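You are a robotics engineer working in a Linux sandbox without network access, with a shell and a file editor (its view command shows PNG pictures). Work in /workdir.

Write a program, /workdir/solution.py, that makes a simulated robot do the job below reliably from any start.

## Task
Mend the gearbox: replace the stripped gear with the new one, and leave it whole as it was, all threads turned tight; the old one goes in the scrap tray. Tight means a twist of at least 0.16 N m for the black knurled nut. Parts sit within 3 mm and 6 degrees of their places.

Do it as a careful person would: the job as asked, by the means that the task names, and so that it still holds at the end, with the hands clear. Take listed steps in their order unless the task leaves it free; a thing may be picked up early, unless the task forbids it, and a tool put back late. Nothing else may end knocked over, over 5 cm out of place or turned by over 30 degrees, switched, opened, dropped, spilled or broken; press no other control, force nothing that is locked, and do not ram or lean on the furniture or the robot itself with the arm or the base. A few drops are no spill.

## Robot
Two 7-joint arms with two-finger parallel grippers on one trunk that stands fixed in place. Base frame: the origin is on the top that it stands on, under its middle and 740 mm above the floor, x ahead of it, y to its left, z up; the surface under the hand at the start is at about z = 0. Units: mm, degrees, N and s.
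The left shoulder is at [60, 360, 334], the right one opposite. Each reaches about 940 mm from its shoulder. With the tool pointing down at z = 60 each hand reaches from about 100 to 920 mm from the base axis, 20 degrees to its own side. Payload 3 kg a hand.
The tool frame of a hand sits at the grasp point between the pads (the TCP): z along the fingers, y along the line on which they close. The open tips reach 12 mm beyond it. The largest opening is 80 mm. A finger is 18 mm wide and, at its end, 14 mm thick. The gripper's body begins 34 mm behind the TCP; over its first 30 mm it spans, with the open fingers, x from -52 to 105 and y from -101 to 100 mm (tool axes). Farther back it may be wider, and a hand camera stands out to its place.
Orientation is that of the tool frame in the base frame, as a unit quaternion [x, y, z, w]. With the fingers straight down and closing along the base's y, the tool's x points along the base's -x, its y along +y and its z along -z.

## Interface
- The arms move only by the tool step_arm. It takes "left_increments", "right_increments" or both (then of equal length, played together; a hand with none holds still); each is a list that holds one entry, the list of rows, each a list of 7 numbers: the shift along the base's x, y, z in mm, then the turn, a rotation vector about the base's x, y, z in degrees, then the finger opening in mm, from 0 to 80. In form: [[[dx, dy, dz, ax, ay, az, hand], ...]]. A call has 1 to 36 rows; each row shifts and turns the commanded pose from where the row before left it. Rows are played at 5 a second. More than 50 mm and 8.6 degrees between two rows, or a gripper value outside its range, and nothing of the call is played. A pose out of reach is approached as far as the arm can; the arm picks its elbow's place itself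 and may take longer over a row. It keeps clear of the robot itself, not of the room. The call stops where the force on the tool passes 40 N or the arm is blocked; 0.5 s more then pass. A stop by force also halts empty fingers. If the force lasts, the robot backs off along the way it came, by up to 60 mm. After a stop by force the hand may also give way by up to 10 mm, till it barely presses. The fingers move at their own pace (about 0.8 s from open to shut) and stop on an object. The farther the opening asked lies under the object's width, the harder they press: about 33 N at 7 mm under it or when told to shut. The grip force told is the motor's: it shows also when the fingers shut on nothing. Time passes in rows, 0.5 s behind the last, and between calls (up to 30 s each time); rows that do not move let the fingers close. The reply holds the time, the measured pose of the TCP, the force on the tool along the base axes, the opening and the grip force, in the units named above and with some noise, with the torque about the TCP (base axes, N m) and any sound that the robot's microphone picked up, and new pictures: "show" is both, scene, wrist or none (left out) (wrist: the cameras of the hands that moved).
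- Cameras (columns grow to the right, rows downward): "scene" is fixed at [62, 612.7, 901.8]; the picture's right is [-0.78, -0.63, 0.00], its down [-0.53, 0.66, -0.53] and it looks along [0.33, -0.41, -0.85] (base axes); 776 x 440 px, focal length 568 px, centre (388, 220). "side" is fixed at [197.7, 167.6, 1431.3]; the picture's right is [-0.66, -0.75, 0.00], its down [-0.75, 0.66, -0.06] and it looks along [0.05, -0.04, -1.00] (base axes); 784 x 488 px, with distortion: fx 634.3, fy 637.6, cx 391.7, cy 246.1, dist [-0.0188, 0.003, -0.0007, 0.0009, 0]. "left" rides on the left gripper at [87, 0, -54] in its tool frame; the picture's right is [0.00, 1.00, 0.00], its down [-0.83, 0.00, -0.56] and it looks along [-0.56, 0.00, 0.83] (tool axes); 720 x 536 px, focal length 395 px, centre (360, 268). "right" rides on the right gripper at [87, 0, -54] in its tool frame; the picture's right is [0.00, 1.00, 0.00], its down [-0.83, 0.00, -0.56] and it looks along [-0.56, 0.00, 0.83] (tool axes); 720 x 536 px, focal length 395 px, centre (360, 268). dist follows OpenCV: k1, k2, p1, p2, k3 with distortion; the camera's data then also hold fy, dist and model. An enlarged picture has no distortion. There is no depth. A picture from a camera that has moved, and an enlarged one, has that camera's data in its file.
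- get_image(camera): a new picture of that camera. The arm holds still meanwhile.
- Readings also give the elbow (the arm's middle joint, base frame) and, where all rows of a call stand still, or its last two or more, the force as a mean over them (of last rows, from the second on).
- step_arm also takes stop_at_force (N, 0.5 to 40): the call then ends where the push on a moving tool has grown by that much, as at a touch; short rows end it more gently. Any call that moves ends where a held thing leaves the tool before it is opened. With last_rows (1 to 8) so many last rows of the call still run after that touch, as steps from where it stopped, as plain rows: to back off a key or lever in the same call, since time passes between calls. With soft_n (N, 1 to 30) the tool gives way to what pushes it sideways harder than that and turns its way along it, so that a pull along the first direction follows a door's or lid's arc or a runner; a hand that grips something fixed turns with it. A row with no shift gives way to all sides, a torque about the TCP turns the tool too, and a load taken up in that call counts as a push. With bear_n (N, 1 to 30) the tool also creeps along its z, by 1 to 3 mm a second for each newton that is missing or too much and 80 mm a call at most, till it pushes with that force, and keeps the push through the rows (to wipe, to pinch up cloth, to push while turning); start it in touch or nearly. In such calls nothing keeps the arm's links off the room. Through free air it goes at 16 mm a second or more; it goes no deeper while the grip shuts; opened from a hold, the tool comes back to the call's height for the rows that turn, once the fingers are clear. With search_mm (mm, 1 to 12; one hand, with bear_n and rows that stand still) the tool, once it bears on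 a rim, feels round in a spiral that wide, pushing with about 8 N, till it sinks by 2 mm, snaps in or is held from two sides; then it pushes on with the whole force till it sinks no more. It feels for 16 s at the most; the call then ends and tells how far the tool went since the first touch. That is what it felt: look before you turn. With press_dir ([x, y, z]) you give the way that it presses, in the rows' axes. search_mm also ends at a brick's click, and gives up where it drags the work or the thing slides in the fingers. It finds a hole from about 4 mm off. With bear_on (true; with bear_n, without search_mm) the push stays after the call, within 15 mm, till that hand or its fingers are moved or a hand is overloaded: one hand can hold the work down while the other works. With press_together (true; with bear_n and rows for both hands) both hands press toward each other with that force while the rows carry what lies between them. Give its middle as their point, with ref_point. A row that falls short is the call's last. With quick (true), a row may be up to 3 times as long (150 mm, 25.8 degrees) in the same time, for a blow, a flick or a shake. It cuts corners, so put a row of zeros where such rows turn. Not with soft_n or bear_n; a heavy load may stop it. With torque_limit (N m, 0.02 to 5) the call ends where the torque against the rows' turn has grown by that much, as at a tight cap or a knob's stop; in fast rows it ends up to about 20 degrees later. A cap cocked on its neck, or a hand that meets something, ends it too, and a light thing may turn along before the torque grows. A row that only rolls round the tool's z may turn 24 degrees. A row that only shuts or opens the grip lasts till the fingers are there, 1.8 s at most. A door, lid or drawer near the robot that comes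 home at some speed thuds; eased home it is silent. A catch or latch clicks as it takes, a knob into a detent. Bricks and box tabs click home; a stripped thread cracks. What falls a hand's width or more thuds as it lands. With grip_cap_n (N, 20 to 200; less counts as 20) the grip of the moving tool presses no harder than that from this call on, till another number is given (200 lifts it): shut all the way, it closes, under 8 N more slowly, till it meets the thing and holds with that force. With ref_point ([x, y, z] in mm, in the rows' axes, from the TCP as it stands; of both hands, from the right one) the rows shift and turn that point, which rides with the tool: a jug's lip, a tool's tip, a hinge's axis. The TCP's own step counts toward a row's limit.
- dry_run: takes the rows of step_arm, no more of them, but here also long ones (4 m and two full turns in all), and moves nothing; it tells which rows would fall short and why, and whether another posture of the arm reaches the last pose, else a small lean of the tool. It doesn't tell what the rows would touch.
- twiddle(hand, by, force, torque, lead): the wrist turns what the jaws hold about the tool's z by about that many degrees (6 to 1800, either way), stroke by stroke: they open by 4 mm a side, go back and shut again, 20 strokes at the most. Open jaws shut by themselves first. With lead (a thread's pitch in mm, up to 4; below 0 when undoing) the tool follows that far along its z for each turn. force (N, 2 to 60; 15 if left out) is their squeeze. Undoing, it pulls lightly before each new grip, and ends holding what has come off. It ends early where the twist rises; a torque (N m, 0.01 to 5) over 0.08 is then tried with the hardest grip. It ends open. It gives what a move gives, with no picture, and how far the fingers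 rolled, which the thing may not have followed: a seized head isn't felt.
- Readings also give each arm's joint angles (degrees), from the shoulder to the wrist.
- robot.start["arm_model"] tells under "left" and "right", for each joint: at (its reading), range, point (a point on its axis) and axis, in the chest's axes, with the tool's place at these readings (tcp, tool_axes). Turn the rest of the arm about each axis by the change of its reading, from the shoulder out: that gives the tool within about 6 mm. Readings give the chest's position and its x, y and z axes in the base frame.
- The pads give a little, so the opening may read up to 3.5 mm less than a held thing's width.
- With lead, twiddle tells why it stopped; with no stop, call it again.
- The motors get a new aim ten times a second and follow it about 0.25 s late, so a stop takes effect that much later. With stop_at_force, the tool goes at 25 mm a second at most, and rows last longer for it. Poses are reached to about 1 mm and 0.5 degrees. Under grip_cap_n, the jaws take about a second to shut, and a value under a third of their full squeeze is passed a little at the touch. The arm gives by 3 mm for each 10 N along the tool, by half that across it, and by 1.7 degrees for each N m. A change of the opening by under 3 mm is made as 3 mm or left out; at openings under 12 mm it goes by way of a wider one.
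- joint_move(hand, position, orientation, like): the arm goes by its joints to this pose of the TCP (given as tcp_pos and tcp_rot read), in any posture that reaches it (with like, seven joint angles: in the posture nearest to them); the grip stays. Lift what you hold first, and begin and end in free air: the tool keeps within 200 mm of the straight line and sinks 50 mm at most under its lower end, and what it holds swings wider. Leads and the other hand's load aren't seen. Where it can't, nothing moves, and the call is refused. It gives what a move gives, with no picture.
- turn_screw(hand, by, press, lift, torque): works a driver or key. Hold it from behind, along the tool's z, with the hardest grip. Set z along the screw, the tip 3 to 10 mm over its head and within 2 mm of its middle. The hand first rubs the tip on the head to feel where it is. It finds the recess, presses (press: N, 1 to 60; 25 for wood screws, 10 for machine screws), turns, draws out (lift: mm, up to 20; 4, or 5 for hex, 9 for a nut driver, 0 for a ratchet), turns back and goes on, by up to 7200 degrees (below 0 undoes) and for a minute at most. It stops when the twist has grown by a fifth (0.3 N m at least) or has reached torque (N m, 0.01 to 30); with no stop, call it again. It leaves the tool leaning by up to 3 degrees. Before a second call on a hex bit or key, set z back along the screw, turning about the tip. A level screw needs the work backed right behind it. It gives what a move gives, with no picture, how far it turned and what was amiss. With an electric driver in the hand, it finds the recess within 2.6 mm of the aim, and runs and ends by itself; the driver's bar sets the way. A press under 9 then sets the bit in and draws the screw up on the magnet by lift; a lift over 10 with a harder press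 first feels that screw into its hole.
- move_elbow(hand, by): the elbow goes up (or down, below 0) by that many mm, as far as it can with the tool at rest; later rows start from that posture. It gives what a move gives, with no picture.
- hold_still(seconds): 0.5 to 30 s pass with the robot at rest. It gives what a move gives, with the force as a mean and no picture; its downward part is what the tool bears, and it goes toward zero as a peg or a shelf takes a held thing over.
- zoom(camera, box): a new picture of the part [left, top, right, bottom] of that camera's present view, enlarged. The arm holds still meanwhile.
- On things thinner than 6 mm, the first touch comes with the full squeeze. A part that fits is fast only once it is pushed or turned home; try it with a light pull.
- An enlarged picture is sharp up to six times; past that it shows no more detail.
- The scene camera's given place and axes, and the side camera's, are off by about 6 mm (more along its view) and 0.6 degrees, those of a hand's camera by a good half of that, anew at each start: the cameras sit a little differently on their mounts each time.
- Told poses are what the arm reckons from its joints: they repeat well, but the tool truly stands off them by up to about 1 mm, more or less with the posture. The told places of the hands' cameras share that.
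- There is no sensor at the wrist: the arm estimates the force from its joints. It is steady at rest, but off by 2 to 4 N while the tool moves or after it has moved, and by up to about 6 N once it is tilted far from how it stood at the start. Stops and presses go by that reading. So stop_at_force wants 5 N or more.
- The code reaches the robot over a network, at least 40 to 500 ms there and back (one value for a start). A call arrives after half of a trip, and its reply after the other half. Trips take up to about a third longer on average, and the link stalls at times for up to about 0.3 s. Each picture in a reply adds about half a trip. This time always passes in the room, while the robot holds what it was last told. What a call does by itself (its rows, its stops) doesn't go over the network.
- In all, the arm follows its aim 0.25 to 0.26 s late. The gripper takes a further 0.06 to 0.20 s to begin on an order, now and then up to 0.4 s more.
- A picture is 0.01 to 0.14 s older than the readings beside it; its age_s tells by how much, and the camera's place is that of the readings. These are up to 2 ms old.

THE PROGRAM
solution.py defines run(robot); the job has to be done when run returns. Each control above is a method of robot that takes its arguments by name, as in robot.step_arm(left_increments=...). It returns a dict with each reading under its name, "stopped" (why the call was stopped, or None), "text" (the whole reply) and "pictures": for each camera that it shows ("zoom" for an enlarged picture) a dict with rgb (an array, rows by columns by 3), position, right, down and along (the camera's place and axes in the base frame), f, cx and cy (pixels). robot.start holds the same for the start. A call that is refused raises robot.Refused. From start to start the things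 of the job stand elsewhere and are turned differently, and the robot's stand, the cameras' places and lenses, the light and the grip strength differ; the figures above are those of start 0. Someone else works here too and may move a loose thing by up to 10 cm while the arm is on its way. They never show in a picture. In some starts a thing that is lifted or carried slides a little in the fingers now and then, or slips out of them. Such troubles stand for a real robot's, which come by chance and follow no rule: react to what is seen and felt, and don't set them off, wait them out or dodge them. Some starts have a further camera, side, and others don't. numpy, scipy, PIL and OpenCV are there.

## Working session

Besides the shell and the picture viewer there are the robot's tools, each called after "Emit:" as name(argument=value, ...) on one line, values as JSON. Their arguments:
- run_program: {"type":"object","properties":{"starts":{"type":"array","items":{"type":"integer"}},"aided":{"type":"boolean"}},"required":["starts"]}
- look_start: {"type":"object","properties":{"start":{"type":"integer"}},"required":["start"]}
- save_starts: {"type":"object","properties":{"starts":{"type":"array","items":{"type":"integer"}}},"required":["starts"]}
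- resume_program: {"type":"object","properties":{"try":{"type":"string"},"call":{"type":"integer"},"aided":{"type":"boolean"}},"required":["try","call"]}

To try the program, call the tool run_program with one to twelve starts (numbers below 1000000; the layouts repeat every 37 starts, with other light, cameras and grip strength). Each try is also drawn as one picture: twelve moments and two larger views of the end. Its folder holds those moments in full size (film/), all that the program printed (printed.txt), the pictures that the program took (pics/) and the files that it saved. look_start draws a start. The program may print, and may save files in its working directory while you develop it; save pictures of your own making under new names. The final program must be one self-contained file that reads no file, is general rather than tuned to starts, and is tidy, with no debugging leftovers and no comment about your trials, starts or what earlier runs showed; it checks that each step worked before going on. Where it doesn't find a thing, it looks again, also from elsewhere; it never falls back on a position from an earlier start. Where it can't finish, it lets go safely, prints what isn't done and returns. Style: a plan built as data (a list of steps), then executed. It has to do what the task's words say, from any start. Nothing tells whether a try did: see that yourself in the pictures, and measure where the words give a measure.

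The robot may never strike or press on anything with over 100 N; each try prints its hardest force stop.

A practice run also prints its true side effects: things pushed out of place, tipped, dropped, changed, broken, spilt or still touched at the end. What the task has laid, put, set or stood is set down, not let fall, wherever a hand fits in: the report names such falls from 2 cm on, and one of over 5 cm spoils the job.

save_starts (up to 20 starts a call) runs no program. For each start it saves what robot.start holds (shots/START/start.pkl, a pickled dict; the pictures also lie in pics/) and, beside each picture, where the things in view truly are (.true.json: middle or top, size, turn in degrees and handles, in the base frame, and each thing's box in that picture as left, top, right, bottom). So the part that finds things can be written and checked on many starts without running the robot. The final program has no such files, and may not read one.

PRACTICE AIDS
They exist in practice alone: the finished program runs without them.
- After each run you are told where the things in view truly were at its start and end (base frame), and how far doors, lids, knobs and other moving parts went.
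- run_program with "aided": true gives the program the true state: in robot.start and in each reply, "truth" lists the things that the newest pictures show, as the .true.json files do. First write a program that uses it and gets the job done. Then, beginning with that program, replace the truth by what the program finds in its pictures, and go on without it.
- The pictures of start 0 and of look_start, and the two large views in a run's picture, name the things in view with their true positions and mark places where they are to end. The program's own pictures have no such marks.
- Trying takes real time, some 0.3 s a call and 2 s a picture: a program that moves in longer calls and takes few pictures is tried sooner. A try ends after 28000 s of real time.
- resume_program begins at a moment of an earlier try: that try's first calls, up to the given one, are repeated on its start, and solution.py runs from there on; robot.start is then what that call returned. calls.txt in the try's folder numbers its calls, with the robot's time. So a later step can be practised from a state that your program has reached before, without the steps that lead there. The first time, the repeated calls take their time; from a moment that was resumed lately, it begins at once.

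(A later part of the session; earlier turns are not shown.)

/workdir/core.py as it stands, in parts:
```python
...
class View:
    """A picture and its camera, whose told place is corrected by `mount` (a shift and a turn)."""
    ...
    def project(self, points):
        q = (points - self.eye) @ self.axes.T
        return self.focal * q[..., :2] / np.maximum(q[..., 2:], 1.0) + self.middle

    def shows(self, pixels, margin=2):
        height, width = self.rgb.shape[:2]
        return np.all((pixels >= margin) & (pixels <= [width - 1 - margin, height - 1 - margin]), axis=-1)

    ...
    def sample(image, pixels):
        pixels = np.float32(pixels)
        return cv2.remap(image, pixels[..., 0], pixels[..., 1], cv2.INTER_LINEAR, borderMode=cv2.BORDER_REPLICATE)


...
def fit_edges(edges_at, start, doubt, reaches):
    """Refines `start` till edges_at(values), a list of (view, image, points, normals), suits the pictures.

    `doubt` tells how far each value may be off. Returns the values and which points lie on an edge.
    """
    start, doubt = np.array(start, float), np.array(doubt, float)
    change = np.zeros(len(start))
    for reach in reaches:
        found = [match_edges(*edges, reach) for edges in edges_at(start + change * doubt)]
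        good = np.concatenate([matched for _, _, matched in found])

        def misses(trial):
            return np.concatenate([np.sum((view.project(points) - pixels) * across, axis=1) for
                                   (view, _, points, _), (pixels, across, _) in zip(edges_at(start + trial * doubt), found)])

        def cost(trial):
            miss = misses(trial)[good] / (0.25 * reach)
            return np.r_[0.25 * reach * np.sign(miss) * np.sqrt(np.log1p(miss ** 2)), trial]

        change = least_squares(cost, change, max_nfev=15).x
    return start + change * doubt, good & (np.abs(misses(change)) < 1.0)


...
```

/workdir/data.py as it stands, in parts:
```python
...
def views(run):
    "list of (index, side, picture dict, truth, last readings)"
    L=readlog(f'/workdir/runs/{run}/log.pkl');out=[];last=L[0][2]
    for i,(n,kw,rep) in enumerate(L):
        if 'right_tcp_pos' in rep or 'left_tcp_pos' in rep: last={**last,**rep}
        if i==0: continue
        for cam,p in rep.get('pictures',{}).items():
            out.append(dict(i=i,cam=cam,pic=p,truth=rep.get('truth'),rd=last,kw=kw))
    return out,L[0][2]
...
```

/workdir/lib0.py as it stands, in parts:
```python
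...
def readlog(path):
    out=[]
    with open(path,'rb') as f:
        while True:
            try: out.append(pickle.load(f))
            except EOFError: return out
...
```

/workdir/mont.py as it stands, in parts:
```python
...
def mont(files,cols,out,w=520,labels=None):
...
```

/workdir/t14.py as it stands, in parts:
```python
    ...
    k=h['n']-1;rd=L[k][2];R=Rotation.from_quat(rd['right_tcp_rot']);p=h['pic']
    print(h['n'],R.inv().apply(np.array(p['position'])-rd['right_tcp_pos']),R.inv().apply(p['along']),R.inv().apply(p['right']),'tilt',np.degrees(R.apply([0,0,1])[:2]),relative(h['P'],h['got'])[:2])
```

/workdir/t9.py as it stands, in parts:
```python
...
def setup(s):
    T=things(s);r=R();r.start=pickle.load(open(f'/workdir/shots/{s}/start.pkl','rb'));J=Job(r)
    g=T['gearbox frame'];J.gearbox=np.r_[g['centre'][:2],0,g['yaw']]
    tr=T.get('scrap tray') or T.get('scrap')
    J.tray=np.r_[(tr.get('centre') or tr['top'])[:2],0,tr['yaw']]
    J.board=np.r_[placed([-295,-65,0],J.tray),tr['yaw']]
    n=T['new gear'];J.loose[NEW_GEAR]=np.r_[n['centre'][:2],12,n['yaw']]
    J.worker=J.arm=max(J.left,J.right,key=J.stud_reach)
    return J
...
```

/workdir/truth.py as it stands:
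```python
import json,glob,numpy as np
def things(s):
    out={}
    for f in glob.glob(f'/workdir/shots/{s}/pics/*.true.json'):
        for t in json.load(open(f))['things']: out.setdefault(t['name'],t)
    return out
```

```bash
cd /workdir && cat t9.py mont.py; cat > t22.py <<'E'
import pickle,cv2,numpy as np
from core import *
from mont import mont
ims=[]
for s in range(37):
    st=pickle.load(open(f'shots/{s}/start.pkl','rb'))
    cam='side' if 'side' in st['pictures'] else 'scene'
    V=View(st['pictures'][cam],np.zeros(6))
    xs=np.arange(1000,-200,-4.);ys=np.arange(1100,-1000,-4.)
    G=np.stack([*np.meshgrid(xs,ys,indexing='ij'),np.zeros((len(xs),len(ys)))],-1)
    px=V.project(G);im=(V.sample(V.rgb,px)*V.shows(px)[...,None]).astype(np.uint8).copy()
    for y in range(-900,1100,100): cv2.line(im,(int((1100-y)/4),0),(int((1100-y)/4),8 if y%500 else 300),(255,0,0),1)
    for x in range(0,1000,100): cv2.line(im,(0,int((1000-x)/4)),(8 if x%500 else 525,int((1000-x)/4)),(255,0,0),1)
    cv2.putText(im,f'{s} {cam}',(10,290),0,0.6,(0,255,0),2)
    ims.append(im)
    print(s,cam,st['left_tcp_pos'],st['right_tcp_pos'],st['left_elbow'],st['right_elbow'])
mont(ims[:20],4,'v/m.png',480);mont(ims[20:],4,'v/m2.png',480)
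E
python3 t22.py
```

```text
import pickle,sys,cv2
from core import *
from truth import things
from mont import mont
class R: pass
def setup(s):
    T=things(s);r=R();r.start=pickle.load(open(f'/workdir/shots/{s}/start.pkl','rb'));J=Job(r)
    g=T['gearbox frame'];J.gearbox=np.r_[g['centre'][:2],0,g['yaw']]
    tr=T.get('scrap tray') or T.get('scrap')
    J.tray=np.r_[(tr.get('centre') or tr['top'])[:2],0,tr['yaw']]
    J.board=np.r_[placed([-295,-65,0],J.tray),tr['yaw']]
    n=T['new gear'];J.loose[NEW_GEAR]=np.r_[n['centre'][:2],12,n['yaw']]
    J.worker=J.arm=max(J.left,J.right,key=J.stud_reach)
    return J
def px(p): return (int(560-p[1]*.8),int(500-p[0]*.8))
def box(im,b,c):
    P=[px(b.middle+turned([x*b.half[0],y*b.half[1],0],b.yaw)) for x,y in((1,1),(1,-1),(-1,-1),(-1,1))]
    cv2.polylines(im,[np.array(P)],True,c,1)
def draw(J):
    im=np.full((560,1120,3),255,np.uint8)
    box(im,Block(J.board[:3],J.board[3],BOARD_HALF),(200,100,0))
    for b in J.obstacles(): box(im,b,(0,0,0))
    for a in J.left,J.right: cv2.circle(im,px(a.shoulder),50,(0,0,255) if a is J.worker else (99,99,99),2)
    return im
if __name__=='__main__':
  ims=[];S=[0,1,4,5,6,35]
  for s in S:
    J=setup(s);im=draw(J);a=J.worker
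    spots=placed(level_grid(BOARD_TOP*UP,(35,12),10.0).reshape(-1,3),J.board)
    ok=np.zeros(len(spots),bool);rr=ok.copy()
    for yaw in np.arange(0,360,15.):
        rr|=a.reaches(spots,yaw)
        ok|=a.reaches(spots,yaw)&(J.clearance(COVER,spots,Grasp(a,yaw,0.))>10)
    for p,o,r in zip(spots,ok,rr): cv2.circle(im,px(p),2,(0,180,0) if o else (0,200,255) if r else (200,200,200),-1)
    ims.append(im)
  mont(ims,2,'v/m.png',900,list(map(str,S)))
import sys,cv2,numpy as np
def mont(files,cols,out,w=520,labels=None):
    ims=[]
    for i,f in enumerate(files):
        im=cv2.imread(f) if isinstance(f,str) else f
        h=int(im.shape[0]*w/im.shape[1])
        im=cv2.resize(im,(w,h),interpolation=cv2.INTER_AREA if w<im.shape[1] else cv2.INTER_CUBIC)
        lab=labels[i] if labels else (f[-28:] if isinstance(f,str) else str(i))
        cv2.putText(im,lab,(4,16),0,0.5,(0,0,0),3);cv2.putText(im,lab,(4,16),0,0.5,(0,255,255),1)
        ims.append(im)
    H=max(i.shape[0] for i in ims)
    ims=[cv2.copyMakeBorder(i,0,H-i.shape[0],0,0,cv2.BORDER_CONSTANT) for i in ims]
    while len(ims)%cols: ims.append(np.zeros_like(ims[0]))
    cv2.imwrite(out,np.vstack([np.hstack(ims[i:i+cols]) for i in range(0,len(ims),cols)]))
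if __name__=='__main__':
    mont(sys.argv[4:],int(sys.argv[2]),sys.argv[1],int(sys.argv[3]))
0 side [417.2, 306.2, 382.8] [550.4, -35.7, 339.2] [-55.8, 374.0, 638.9] [160.0, -297.1, 638.0]
1 side [490.4, 279.4, 328.1] [522.7, -201.4, 337.6] [35.8, 356.9, 660.0] [82.0, -347.1, 660.1]
2 side [548.1, 362.9, 359.3] [607.2, -126.7, 364.2] [78.9, 361.1, 660.0] [171.0, -315.9, 638.1]
3 side [536.9, 371.1, 359.2] [483.5, -39.8, 398.2] [67.9, 360.0, 660.9] [101.1, -326.0, 656.0]
4 side [598.7, 257.7, 376.8] [519.8, -166.6, 352.0] [132.9, 346.1, 652.0] [87.1, -343.9, 659.0]
5 side [489.1, 223.3, 386.7] [512.3, -192.1, 398.4] [30.0, 346.0, 659.1] [63.0, -350.0, 660.0]
6 side [557.3, 404.8, 318.0] [584.0, -102.5, 319.4] [101.1, 363.0, 658.0] [167.9, -310.0, 638.0]
7 side [578.1, 332.2, 395.3] [557.1, -107.9, 341.0] [102.1, 355.9, 658.1] [140.0, -320.1, 647.7]
8 side [564.0, 132.7, 400.8] [394.2, -332.0, 319.1] [128.0, 328.9, 652.1] [-72.1, -357.0, 632.9]
9 side [526.8, 217.2, 309.3] [488.7, -157.3, 404.3] [91.0, 346.0, 658.9] [52.0, -350.1, 659.9]
10 side [515.6, 288.0, 304.3] [586.7, -231.3, 304.2] [69.0, 353.2, 660.0] [143.8, -339.9, 648.9]
11 side [550.6, 171.4, 399.3] [609.5, -297.3, 390.2] [104.2, 339.8, 657.0] [136.1, -351.0, 652.1]
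12 side [578.5, 132.0, 366.5] [527.7, -292.4, 315.7] [145.1, 324.0, 647.0] [76.0, -353.0, 659.9]
13 side [483.5, 44.7, 372.8] [509.7, -441.5, 356.7] [102.9, 326.1, 655.9] [49.0, -356.8, 660.0]
14 side [504.2, 377.4, 368.5] [517.4, -129.3, 381.4] [32.8, 360.1, 660.0] [92.0, -339.1, 658.0]
15 side [498.2, 251.4, 374.2] [469.5, -211.1, 397.4] [36.2, 351.0, 659.8] [13.0, -350.9, 656.9]
16 side [537.6, 235.6, 380.8] [479.8, -269.2, 346.1] [76.0, 348.0, 660.1] [21.0, -355.1, 658.0]
17 side [528.3, 420.9, 315.8] [577.6, -129.6, 326.8] [76.0, 362.1, 660.2] [154.0, -319.9, 644.0]
18 side [479.2, 396.2, 347.9] [599.3, -155.8, 340.4] [14.1, 356.0, 657.2] [161.1, -324.1, 641.8]
19 side [580.8, 123.4, 350.1] [554.3, -320.8, 373.6] [152.8, 318.9, 645.1] [82.9, -353.9, 660.0]
20 side [517.3, 359.4, 372.1] [627.6, -163.4, 298.9] [45.0, 361.0, 659.8] [194.1, -318.9, 628.9]
21 side [483.0, 422.9, 342.7] [630.4, -38.2, 386.3] [23.1, 354.9, 658.2] [215.0, -280.0, 610.1]
22 side [509.5, 255.0, 357.0] [608.6, -214.0, 325.5] [50.9, 352.0, 660.0] [159.9, -335.0, 644.2]
23 side [514.2, 299.3, 319.8] [508.7, -127.8, 404.3] [60.0, 353.9, 661.0] [82.0, -342.0, 658.9]
24 side [557.6, 60.2, 347.6] [594.9, -351.1, 382.6] [154.9, 305.1, 640.9] [120.1, -359.1, 654.9]
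25 side [475.6, 347.7, 356.9] [589.2, -133.9, 358.5] [6.0, 361.0, 656.0] [155.1, -320.8, 643.9]
26 side [615.3, 117.6, 347.4] [562.4, -339.8, 310.7] [183.1, 309.9, 632.0] [108.0, -358.0, 657.1]
27 side [439.0, 332.3, 367.5] [618.4, -131.2, 312.4] [-33.9, 367.0, 647.1] [189.9, -312.0, 629.9]
28 side [558.7, 188.8, 350.1] [567.4, -313.6, 297.6] [114.9, 339.1, 655.0] [118.1, -354.0, 655.0]
29 side [511.9, 234.4, 341.6] [593.7, -203.5, 297.6] [61.9, 349.0, 660.2] [158.1, -333.0, 645.0]
30 side [564.2, 272.9, 385.1] [540.7, -181.3, 343.6] [95.0, 350.0, 659.1] [103.3, -339.9, 657.1]
31 side [618.3, 235.1, 385.1] [526.0, -254.2, 375.3] [153.0, 340.0, 647.1] [64.0, -352.2, 661.2]
32 side [522.0, 423.0, 299.9] [479.2, -72.4, 391.1] [75.7, 364.0, 660.0] [84.1, -338.1, 658.9]
33 side [637.7, 162.6, 397.3] [510.6, -309.7, 329.5] [185.2, 321.0, 632.8] [52.2, -354.1, 660.1]
34 side [594.1, 360.4, 330.3] [536.8, -87.4, 364.4] [131.2, 359.8, 653.1] [127.1, -321.0, 650.9]
35 side [423.3, 410.7, 362.9] [590.2, 8.1, 334.9] [-46.1, 349.1, 643.0] [203.9, -267.1, 611.9]
36 side [463.5, 486.0, 297.0] [665.4, -20.1, 296.5] [35.1, 352.0, 660.0] [255.0, -257.9, 574.9]
```

View /workdir/v/m.png

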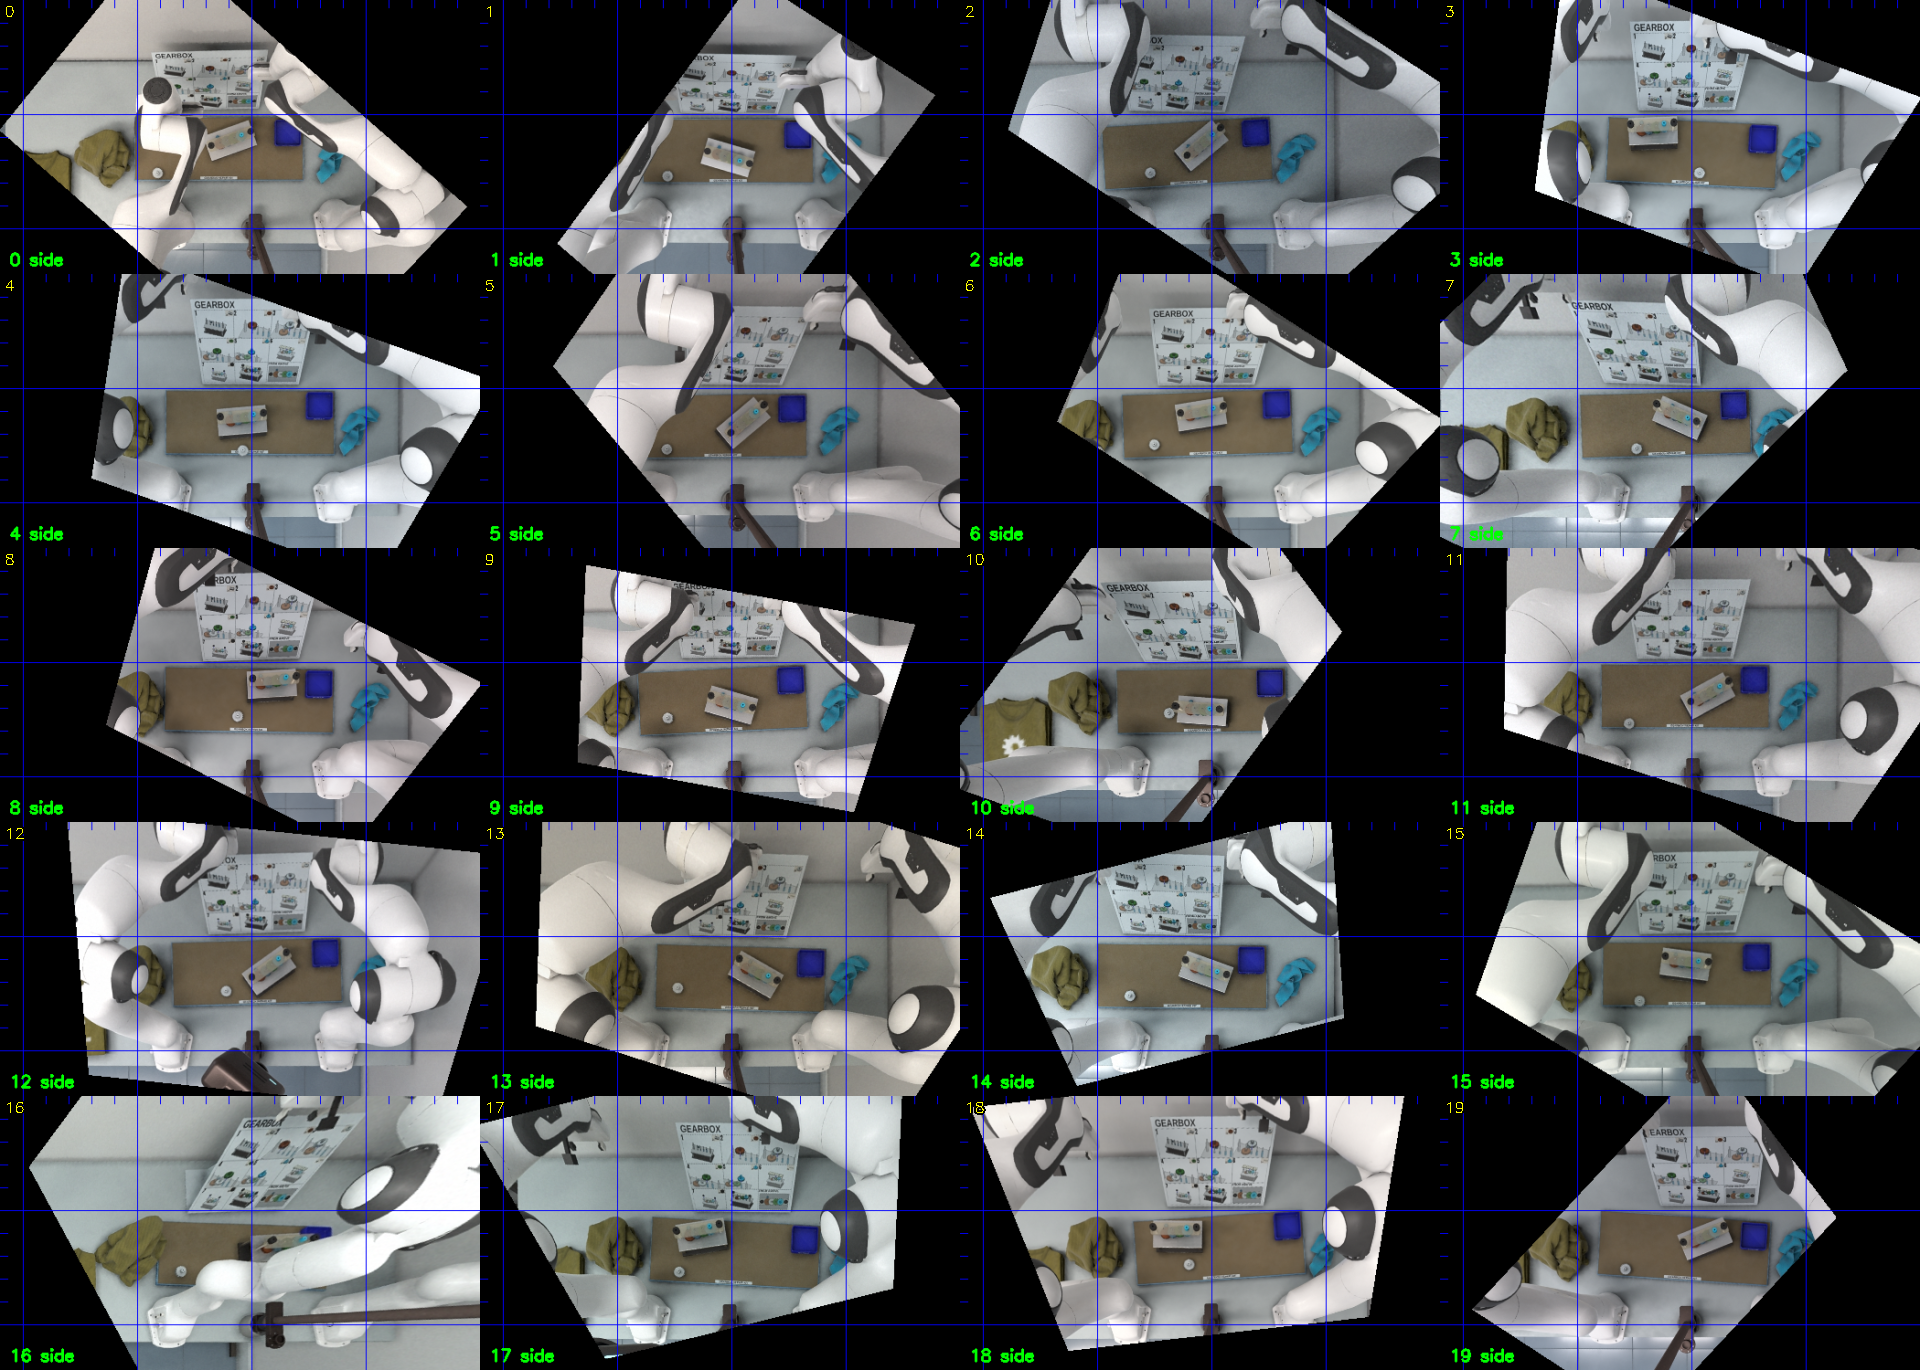

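View /workdir/v/m2.png

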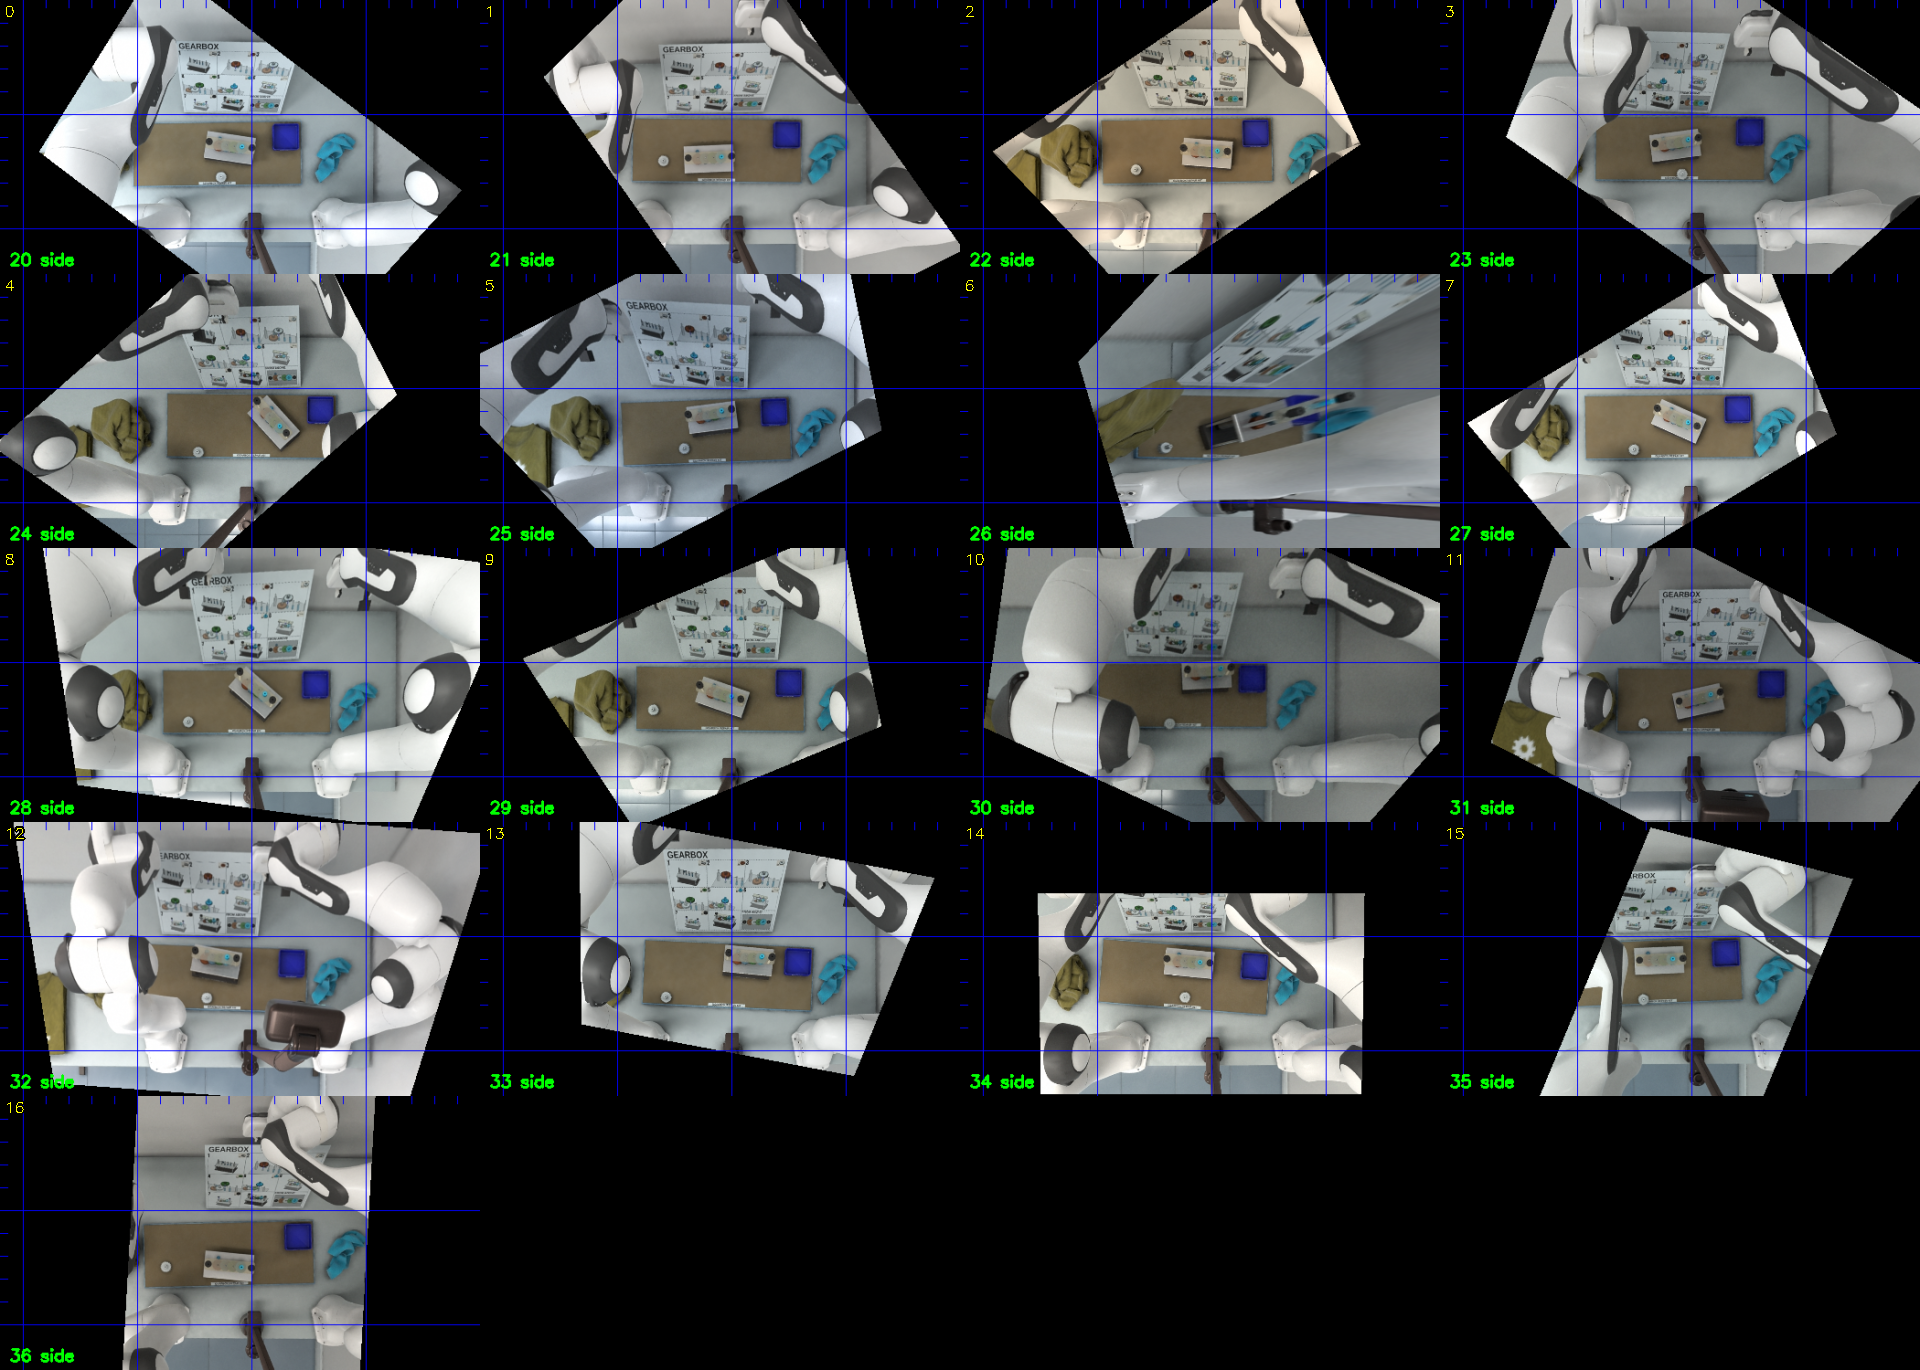

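```bash
cd /workdir && cat kin.py | head -40; awk '$1>=219 && $1<=232' runs/026_start43/trace.txt | cut -c1-230; echo; awk '$1>=205 && $1<=236' runs/026_start48/trace.txt | cut -c1-230
```

```text
import numpy as np,pickle
from scipy.spatial.transform import Rotation as Rot
class Kin:
    def __init__(s,start,side):
        m=start['arm_model'][side];s.at=np.array(m['at']);s.pt=np.array(m['point'])+start['chest position'];s.ax=np.array(m['axis']);s.ax/=np.linalg.norm(s.ax,axis=1)[:,None]
        s.tcp=np.array(m['tcp'])+start['chest position'];s.R0=np.array(m['tool_axes']).T;s.rng=np.array(m['range'])
    def fk(s,q,full=False):
        R=np.eye(3);t=np.zeros(3);P=[];A=[]
        for i in range(7):
            p=R@s.pt[i]+t;a=R@s.ax[i];P.append(p);A.append(a)
            Q=Rot.from_rotvec(a*np.radians(q[i]-s.at[i])).as_matrix()
            R=Q@R;t=Q@(t-p)+p
        p=R@s.tcp+t;Rt=R@s.R0
        if not full:return p,Rt
        P=np.array(P);A=np.array(A)
        J=np.vstack([np.cross(A,p-P).T,A.T])
        return p,Rt,J,P
    def natural(s,p,R,j3=0.):
        R=R.as_matrix() if hasattr(R,'as_matrix') else R
        sh=s.pt[0];az=np.degrees(np.arctan2(p[1]-sh[1],p[0]-sh[0]));yaw=np.degrees(np.arctan2(-R[1,0],-R[0,0]))
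        g=np.sign(s.ax[0][2]);q=np.array([g*az,15,j3,125,0,40,(g*(az-yaw)+45+180)%360-180-45.])
        idx=[0,1,3,4,5,6]
        for i in range(60):
            pp,RR,J,_=s.fk(q,True)
            e=np.r_[p-pp,300*Rot.from_matrix(R@RR.T).as_rotvec()];J=J[:,idx].copy();J[3:]*=300
            d=np.linalg.solve(J.T@J+4*np.eye(6),J.T@e);d*=min(1,.3/max(1e-9,abs(d).max()));q[idx]+=np.degrees(d)
            if np.linalg.norm(e)<.05:break
        return q,np.linalg.norm(e)
 219  519.0     . r step [-5.6 29.4  0.   0.3] p [368.2, 41.6, 184.9] F [-1.5, -2.0, 0.4] Mz 0.02 op 62.4   
 220  522.3     . r step [  0.8  -0.3 -52.9   0. ] 11.0 p [369.1, 40.9, 132.5] F [-1.2, -0.6, 0.2] Mz 0.0 op 62.4   
 221  526.0     . r step [ -0.1   0.4 -25.5  -0.3] 8.0 p [369.7, 41.2, 106.0] F [-0.9, -1.1, 0.6] Mz 0.08 op 62.4   
 222  528.3     . r step [0. 0. 0. 0.] p [369.1, 40.9, 106.1] F [-2.0, -1.5, 1.1] Mz 0.08 op 46.7   
 223  528.3     sight green gear [369.8  41.9  94.  279.1] True -> (0.37, [369.2  42.4  94.  279.2])
 223  528.3    draw_off green gear
 224  532.9     . r step [ 0.   0.  30.3  0. ] 9.0 p [369.5, 41.0, 136.4] F [-0.7, -0.3, -0.7] Mz -0.02 op 46.7   
 224  532.9    draw_off  -> True
 225  534.4    . r step [ 0.   0.  48.6  0. ] p [369.4, 41.7, 185.0] F [-1.8, 0.6, 1.3] Mz -0.09 op 46.7   
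 225  534.4   free_spot right
 225  534.4   free_spot  -> ([241.8  19.1  12. ], 16.50)
 225  534.4   set_down [241.8  19.1  12. ] 16.50
 226  538.0    . r step [-128.   -22.8    0.   -82.6] p [241.5, 17.5, 184.4] F [-1.5, -0.8, 1.7] Mz 0.09 op 46.7   
 227  545.5    . r step [  -0.1    1.4 -151.3    0. ] 11.0 p [241.7, 17.8, 32.7] F [-0.9, -1.1, 0.8] Mz -0.12 op 46.7   
 228  548.4    . r step [ -0.3   1.1 -13.6   0. ] 7.0 p [241.9, 18.4, 24.3] F [-2.9, 0.5, 5.1] Mz -0.1 op 46.7  ose now lies on the row's line, as far along as the tool got 
 229  549.7    . r step [0.  0.  0.6 0. ] p [241.8, 18.4, 24.4] F [-0.7, -1.8, -0.1] Mz 0.1 op 46.7   
 229  549.7    release 
 230  550.9     . r step [0. 0. 0. 0.] p [241.9, 18.4, 24.4] F [-0.8, -2.4, 2.0] Mz -0.03 op 54.7   after the stop); the commanded pose is now the measured one 
 230  550.9     TROUBLE in release : stopped in row 1 (right hand): the force on the tool passed its limit at 40 N (the readings are from after the stop); the commanded pose is now the measured one
 230  550.9  recover 
 231  553.3   . r step [  0.    0.  160.6   0. ] p [241.1, 18.7, 185.6] F [-1.2, -0.1, 0.1] Mz -0.07 op 54.7   
 231  553.3  put_aside green gear
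 231  553.3   take green gear
 231  553.3    find green gear
 231  553.3     choose_grasp green gear
 231  553.3  Traceback (most recent call last):

 205  440.8     . l step [ 0.   0.  29.7  0. ] p [437.5, 13.9, 215.0] F [0.7, 0.7, 0.2] Mz 0.04 op 23.2   
 206  443.9     . l join  p [309.4, -22.1, 214.8] F [2.7, 1.5, 0.3] Mz 0.12 op 23.2 [ 54  -5   3 144   0  41  -4]  
 207  444.9     . l step [  0.3   0.1 -29.8   0.1] p [310.2, -21.9, 184.9] F [0.6, 1.5, 1.1] Mz 0.05 op 23.2   
 208  444.9     sight_gearbox [331.5 -61.4   0.  298.9] 8 3 -> [331.8 -61.4   0.  299. ]
 208  444.9    look_at_gearbox  -> ..
 208  444.9    close_on green gear [339.1 -74.5  94.  299. ] <left y-61 p0>
 209  446.4     . l step [ 29.3 -52.2   0.    0.1] p [339.1, -74.6, 185.0] F [1.3, 3.9, 0.1] Mz 0.06 op 62.2   
 210  449.4     . l step [ -0.    0.1 -53.    0. ] 11.0 p [339.4, -74.3, 132.9] F [-0.1, 0.7, 1.8] Mz 0.15 op 62.2   
 211  452.8     . l step [ -0.3  -0.2 -25.9  -0.4] 8.0 p [339.3, -74.5, 106.3] F [0.6, 1.1, 1.3] Mz 0.15 op 62.2   
 212  454.8     . l step [0. 0. 0. 0.] p [339.3, -74.5, 106.3] F [0.7, 1.1, 1.5] Mz 0.15 op 46.8   
 213  454.8     sight green gear [338.9 -74.7  94.  299. ] True -> (0.39, [339.2 -75.3  94.  298.6])
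 213  454.8    draw_off green gear
 214  458.5     . l step [ 0.   0.  30.3  0. ] 9.0 p [339.3, -74.3, 136.2] F [1.2, 0.7, -1.9] Mz 0.04 op 46.8   
 214  458.5    draw_off  -> True
 215  459.7    . l step [ 0.   0.  48.8  0. ] p [339.0, -73.8, 185.2] F [0.9, 1.5, -1.7] Mz 0.06 op 46.8   
 215  459.7   free_spot left
 215  459.7   free_spot  -> ([262. 102.  12.], -60.00)
 215  459.7   set_down [262. 102.  12.] -60.00
 216  462.2    . l step [-77.  175.7  -0.2   1.2] p [262.1, 102.0, 184.8] F [0.7, 1.1, -0.4] Mz 0.06 op 46.8   
 217  469.2    . l step [  -0.1   -0.1 -151.5    0. ] 11.0 p [262.7, 101.7, 33.0] F [1.7, 0.5, 1.3] Mz 0.15 op 46.8   
 218  471.4    . l step [ -0.7   0.2 -13.7   0. ] 7.0 p [261.9, 101.8, 24.3] F [0.8, 2.3, 0.2] Mz 0.09 op 46.8   after the stop); the commanded pose is now the measured one 
 218  471.4    TROUBLE in set_down : stopped in row 8 (left hand): the force on the tool passed its limit at 40 N (the readings are from after the stop); the commanded pose is now the measured one
 218  471.4  recover 
 219  473.4   . l step [  0.    0.  160.7   0. ] p [261.6, 101.1, 185.5] F [1.5, 1.4, -1.2] Mz -0.19 op 46.8   
 219  473.4  put_aside green gear
 219  473.4   take green gear
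 219  473.4   free_spot left
 219  473.4   free_spot  -> ([262. 102.  12.], -60.00)
 219  473.4   set_down [262. 102.  12.] -60.00
 220  480.7    . l step [   0.4    0.8 -152.2    0. ] 11.0 p [261.8, 101.4, 33.4] F [1.8, 1.3, 1.3] Mz 0.21 op 46.8   
 221  483.1    . l step [  0.2   0.5 -14.1   0. ] 7.0 p [261.6, 101.6, 24.7] F [1.2, 1.8, -0.3] Mz -0.07 op 46.8   after the stop); the commanded pose is now the measured one 
 221  483.1    TROUBLE in set_down : stopped in row 9 (left hand): the force on the tool passed its limit at 40 N (the readings are from after the stop); the commanded pose is now the measured one
 221  483.1  recover 
 222  485.1   . l step [  0.    0.  160.3   0. ] p [261.4, 102.1, 184.0] F [1.9, 0.7, -1.0] Mz -0.09 op 46.8   
 222  485.1  put_aside green gear
 222  485.1   take green gear
 222  485.1   free_spot left
 222  485.1   free_spot  -> ([262. 102.  12.], -60.00)
 222  485.1   set_down [262. 102.  12.] -60.00
 223  492.4    . l step [   0.6   -0.2 -150.7    0. ] 11.0 p [261.4, 101.2, 32.8] F [0.9, 1.3, 1.2] Mz 0.06 op 46.8   
 224  494.8    . l step [  0.6   0.7 -13.5   0. ] 7.0 p [262.1, 102.4, 24.5] F [-0.6, 1.3, 1.3] Mz 0.16 op 46.8  ose now lies on the row's line, as far along as the tool got 
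 225  495.9    . l step [0.  0.  0.6 0. ] p [262.1, 102.4, 24.5] F [-0.3, 1.2, 0.9] Mz 0.16 op 46.8   
 225  495.9    release 
 226  497.1     . l step [0. 0. 0. 0.] p [262.0, 102.4, 24.5] F [-0.1, 1.4, 0.5] Mz 0.15 op 54.8   
 226  497.1    release  -> [262.1 102.5  12.2 299.9]
 227  499.1    . l step [  0.    0.  160.5   0. ] p [262.2, 102.2, 185.6] F [1.3, 2.0, -0.3] Mz 0.02 op 54.8   
 227  499.1  discard stripped gear
 227  499.1   take_upright stripped gear left
 227  499.1    take stripped gear
 227  499.1     look_at_gearbox 
 228  500.3      . l step [ 0.   0.  29.4  0. ] p [261.8, 102.2, 215.2] F [1.5, 1.5, -1.0] Mz 0.02 op 54.8   
 229  501.9      . l join  p [309.9, -22.7, 214.6] F [0.5, 2.6, 0.8] Mz -0.08 op 54.8 [ 54  -5   3 144   0  42  -5]  
 230  503.0      . l step [  0.1   0.7 -29.6  -0. ] p [309.9, -21.7, 185.5] F [2.1, 0.8, 0.3] Mz 0.2 op 54.8   
 231  503.0      sight_gearbox [331.8 -61.4   0.  299. ] 8 3 -> [331.6 -61.5   0.  298.9]
 231  503.0     look_at_gearbox  -> ..
 231  503.0     close_on stripped gear [324.4 -48.4  85.  298.9] <left y-61 p0>
 232  504.5      . l step [ 15.1 -26.3  -0.5  -0. ] p [325.4, -47.9, 184.6] F [0.0, 2.9, 0.0] Mz 0.06 op 61.8   
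 233  507.9      . l step [ -1.   -0.5 -61.6   0. ] 11.0 p [324.2, -47.8, 123.5] F [0.8, 1.0, 1.0] Mz 0.09 op 61.8   
 234  511.3      . l step [  0.2  -0.6 -25.5  -0. ] 8.0 p [324.0, -48.0, 97.6] F [1.0, 0.4, 1.6] Mz 0.08 op 61.8   
 235  513.3      . l step [0. 0. 0. 0.] p [324.3, -47.5, 97.5] F [1.3, 1.2, 0.3] Mz -0.04 op 46.8   
 236  513.3      sight stripped gear [324.4 -48.7  85.2 298.9] True -> (0.22, [324.2 -48.2  85.2 299.6])
 236  513.3     draw_off stripped gear
```

```bash
cd /workdir && cat > t23.py <<'E'
import sys,glob
from lib0 import readlog
for d in sorted(glob.glob('runs/02[1-9]_*')):
    try: L=readlog(d+'/log.pkl')
    except Exception as e: continue
    for i,(n,kw,rep) in enumerate(L):
        st=rep.get('stopped')
        if st and 'asked' not in st:
            h='left' if 'left_increments' in kw or kw.get('hand')=='left' else 'right'
            rows=kw.get(h+'_increments')
            print(d[5:],i,n,rows and [round(x,1) for x in rows[0][0]],rep[h+'_tcp_pos'],rep[h+'_opening'],st[:90])
E
python3 t23.py | grep -v "start3[79]\|start51" | cut -c1-220; python3 - <<'E'
import sys;sys.path.insert(0,'/workdir')
from lib0 import readlog
L=readlog('/workdir/runs/026_start48/log.pkl');print(L[218][2]['text'])
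E
grep -i "hardest\|force" runs/026_start48/printed.txt runs/026_start48/calls.txt | head -5
```

```text
024_start29 421 step_arm [0.0, 0.0, 26.2, 0.0, 0.0, 0.0, 0.0] [334.3, 213.6, 175.1] 0.0 stopped in row 6 (right hand): the held thing left the tool; the commanded pose is now the
024_start4 22 step_arm [0.0, 0.0, 0.0, 0.0, 0.0, 0.0, 0.0] [220.9, 41.5, 34.1] 15.9 stopped in row 1 (right hand): the force on the tool passed its limit at 40 N (the reading
026_start40 163 step_arm [0.0, 0.0, 2.4, 0.0, 0.0, 0.0, 0.0] [392.2, 171.4, 146.8] 17.0 stopped in row 8 (right hand): the held thing left the tool; the commanded pose is now the
026_start42 106 step_arm [0.0, -0.0, -4.9, 0.0, 0.0, 0.0, 0.0] [404.3, 197.1, 40.5] 9.2 stopped in row 30 (right hand): the held thing left the tool; the commanded pose is now th
026_start42 568 step_arm [0.0, 0.1, -1.4, 0.0, 0.0, 0.0, 0.0] [377.3, -91.7, 152.3] 0.0 stopped in row 14 (right hand): the force on the tool passed its limit at 40 N (the readin
026_start43 230 step_arm [0.0, 0.0, 0.0, 0.0, 0.0, 0.0, 54.7] [241.9, 18.4, 24.4] 54.7 stopped in row 1 (right hand): the force on the tool passed its limit at 40 N (the reading
026_start45 358 step_arm [0.0, 0.0, 26.7, 0.0, 0.0, 0.0, 0.0] [358.5, 153.6, 121.7] 4.2 stopped in row 4 (left hand): the held thing left the tool; the commanded pose is now the 
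026_start48 218 step_arm [-0.1, 0.0, -1.4, 0.0, 0.0, 0.0, 0.0] [261.9, 101.8, 24.3] 46.8 stopped in row 8 (left hand): the force on the tool passed its limit at 40 N (the readings
026_start48 221 step_arm [0.0, 0.1, -1.4, 0.0, 0.0, 0.0, 0.0] [261.6, 101.6, 24.7] 46.8 stopped in row 9 (left hand): the force on the tool passed its limit at 40 N (the readings
026_start48 319 step_arm [0.0, 0.0, 26.5, 0.0, 0.0, 0.0, 0.0] [348.5, 141.9, 114.7] 4.2 stopped in row 4 (left hand): the held thing left the tool; the commanded pose is now the 
026_start48 349 step_arm [-0.1, -0.0, -5.0, 0.0, 0.0, 0.0, 0.0] [331.1, -61.0, 158.8] 21.5 stopped in row 12 (left hand): the held thing left the tool; the commanded pose is now the
026_start49 402 step_arm [-0.0, 0.0, -1.4, 0.0, 0.0, 0.0, 0.0] [278.8, 2.6, 152.2] 0.0 stopped in row 15 (left hand): the force on the tool passed its limit at 40 N (the reading
t: 471.4
left_tcp_pos: [261.9, 101.8, 24.3]
left_tcp_rot: [0.502, 0.865, -0.002, 0.0]
left_ft_force: [0.8, 2.3, 0.2]
left_moment: [-0.23, 0.11, 0.09]
left_opening: 46.8
left_gripper_force: 35.0
left_joint angles: [51.6, 15.4, 0.8, 165.6, 2.1, -1.1, -9.9]
left_elbow: [160.8, 231.0, 617.1]
right_tcp_pos: [399.8, -470.2, 559.8]
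right_tcp_rot: [0.002, 1.0, 0.0, 0.0]
right_ft_force: [0.4, -3.1, -1.8]
right_moment: [0.15, -0.05, 0.0]
right_opening: 80.0
right_gripper_force: 0.0
right_joint angles: [-17.5, -33.2, -0.3, 117.0, -0.2, 96.1, -17.6]
right_elbow: [-39.2, -329.2, 643.9]
left joints allow a turn about the tool's z of: [250.0, -180.0]
chest position: [0.3, 0.1, 333.7]
chest axes: [[1.0, 0.0, 0.0], [0.0, 1.0, 0.0], [0.0, 0.0, 1.0]]
stops so far: 1, the hardest at 40 N
stopped in row 8 (left hand): the force on the tool passed its limit at 40 N (the readings are from after the stop); the commanded pose is now the measured one
runs/026_start48/printed.txt:218 t471 set_down: stopped in row 8 (left hand): the force on the tool passed its limit a
runs/026_start48/printed.txt:221 t483 set_down: stopped in row 9 (left hand): the force on the tool passed its limit a
```

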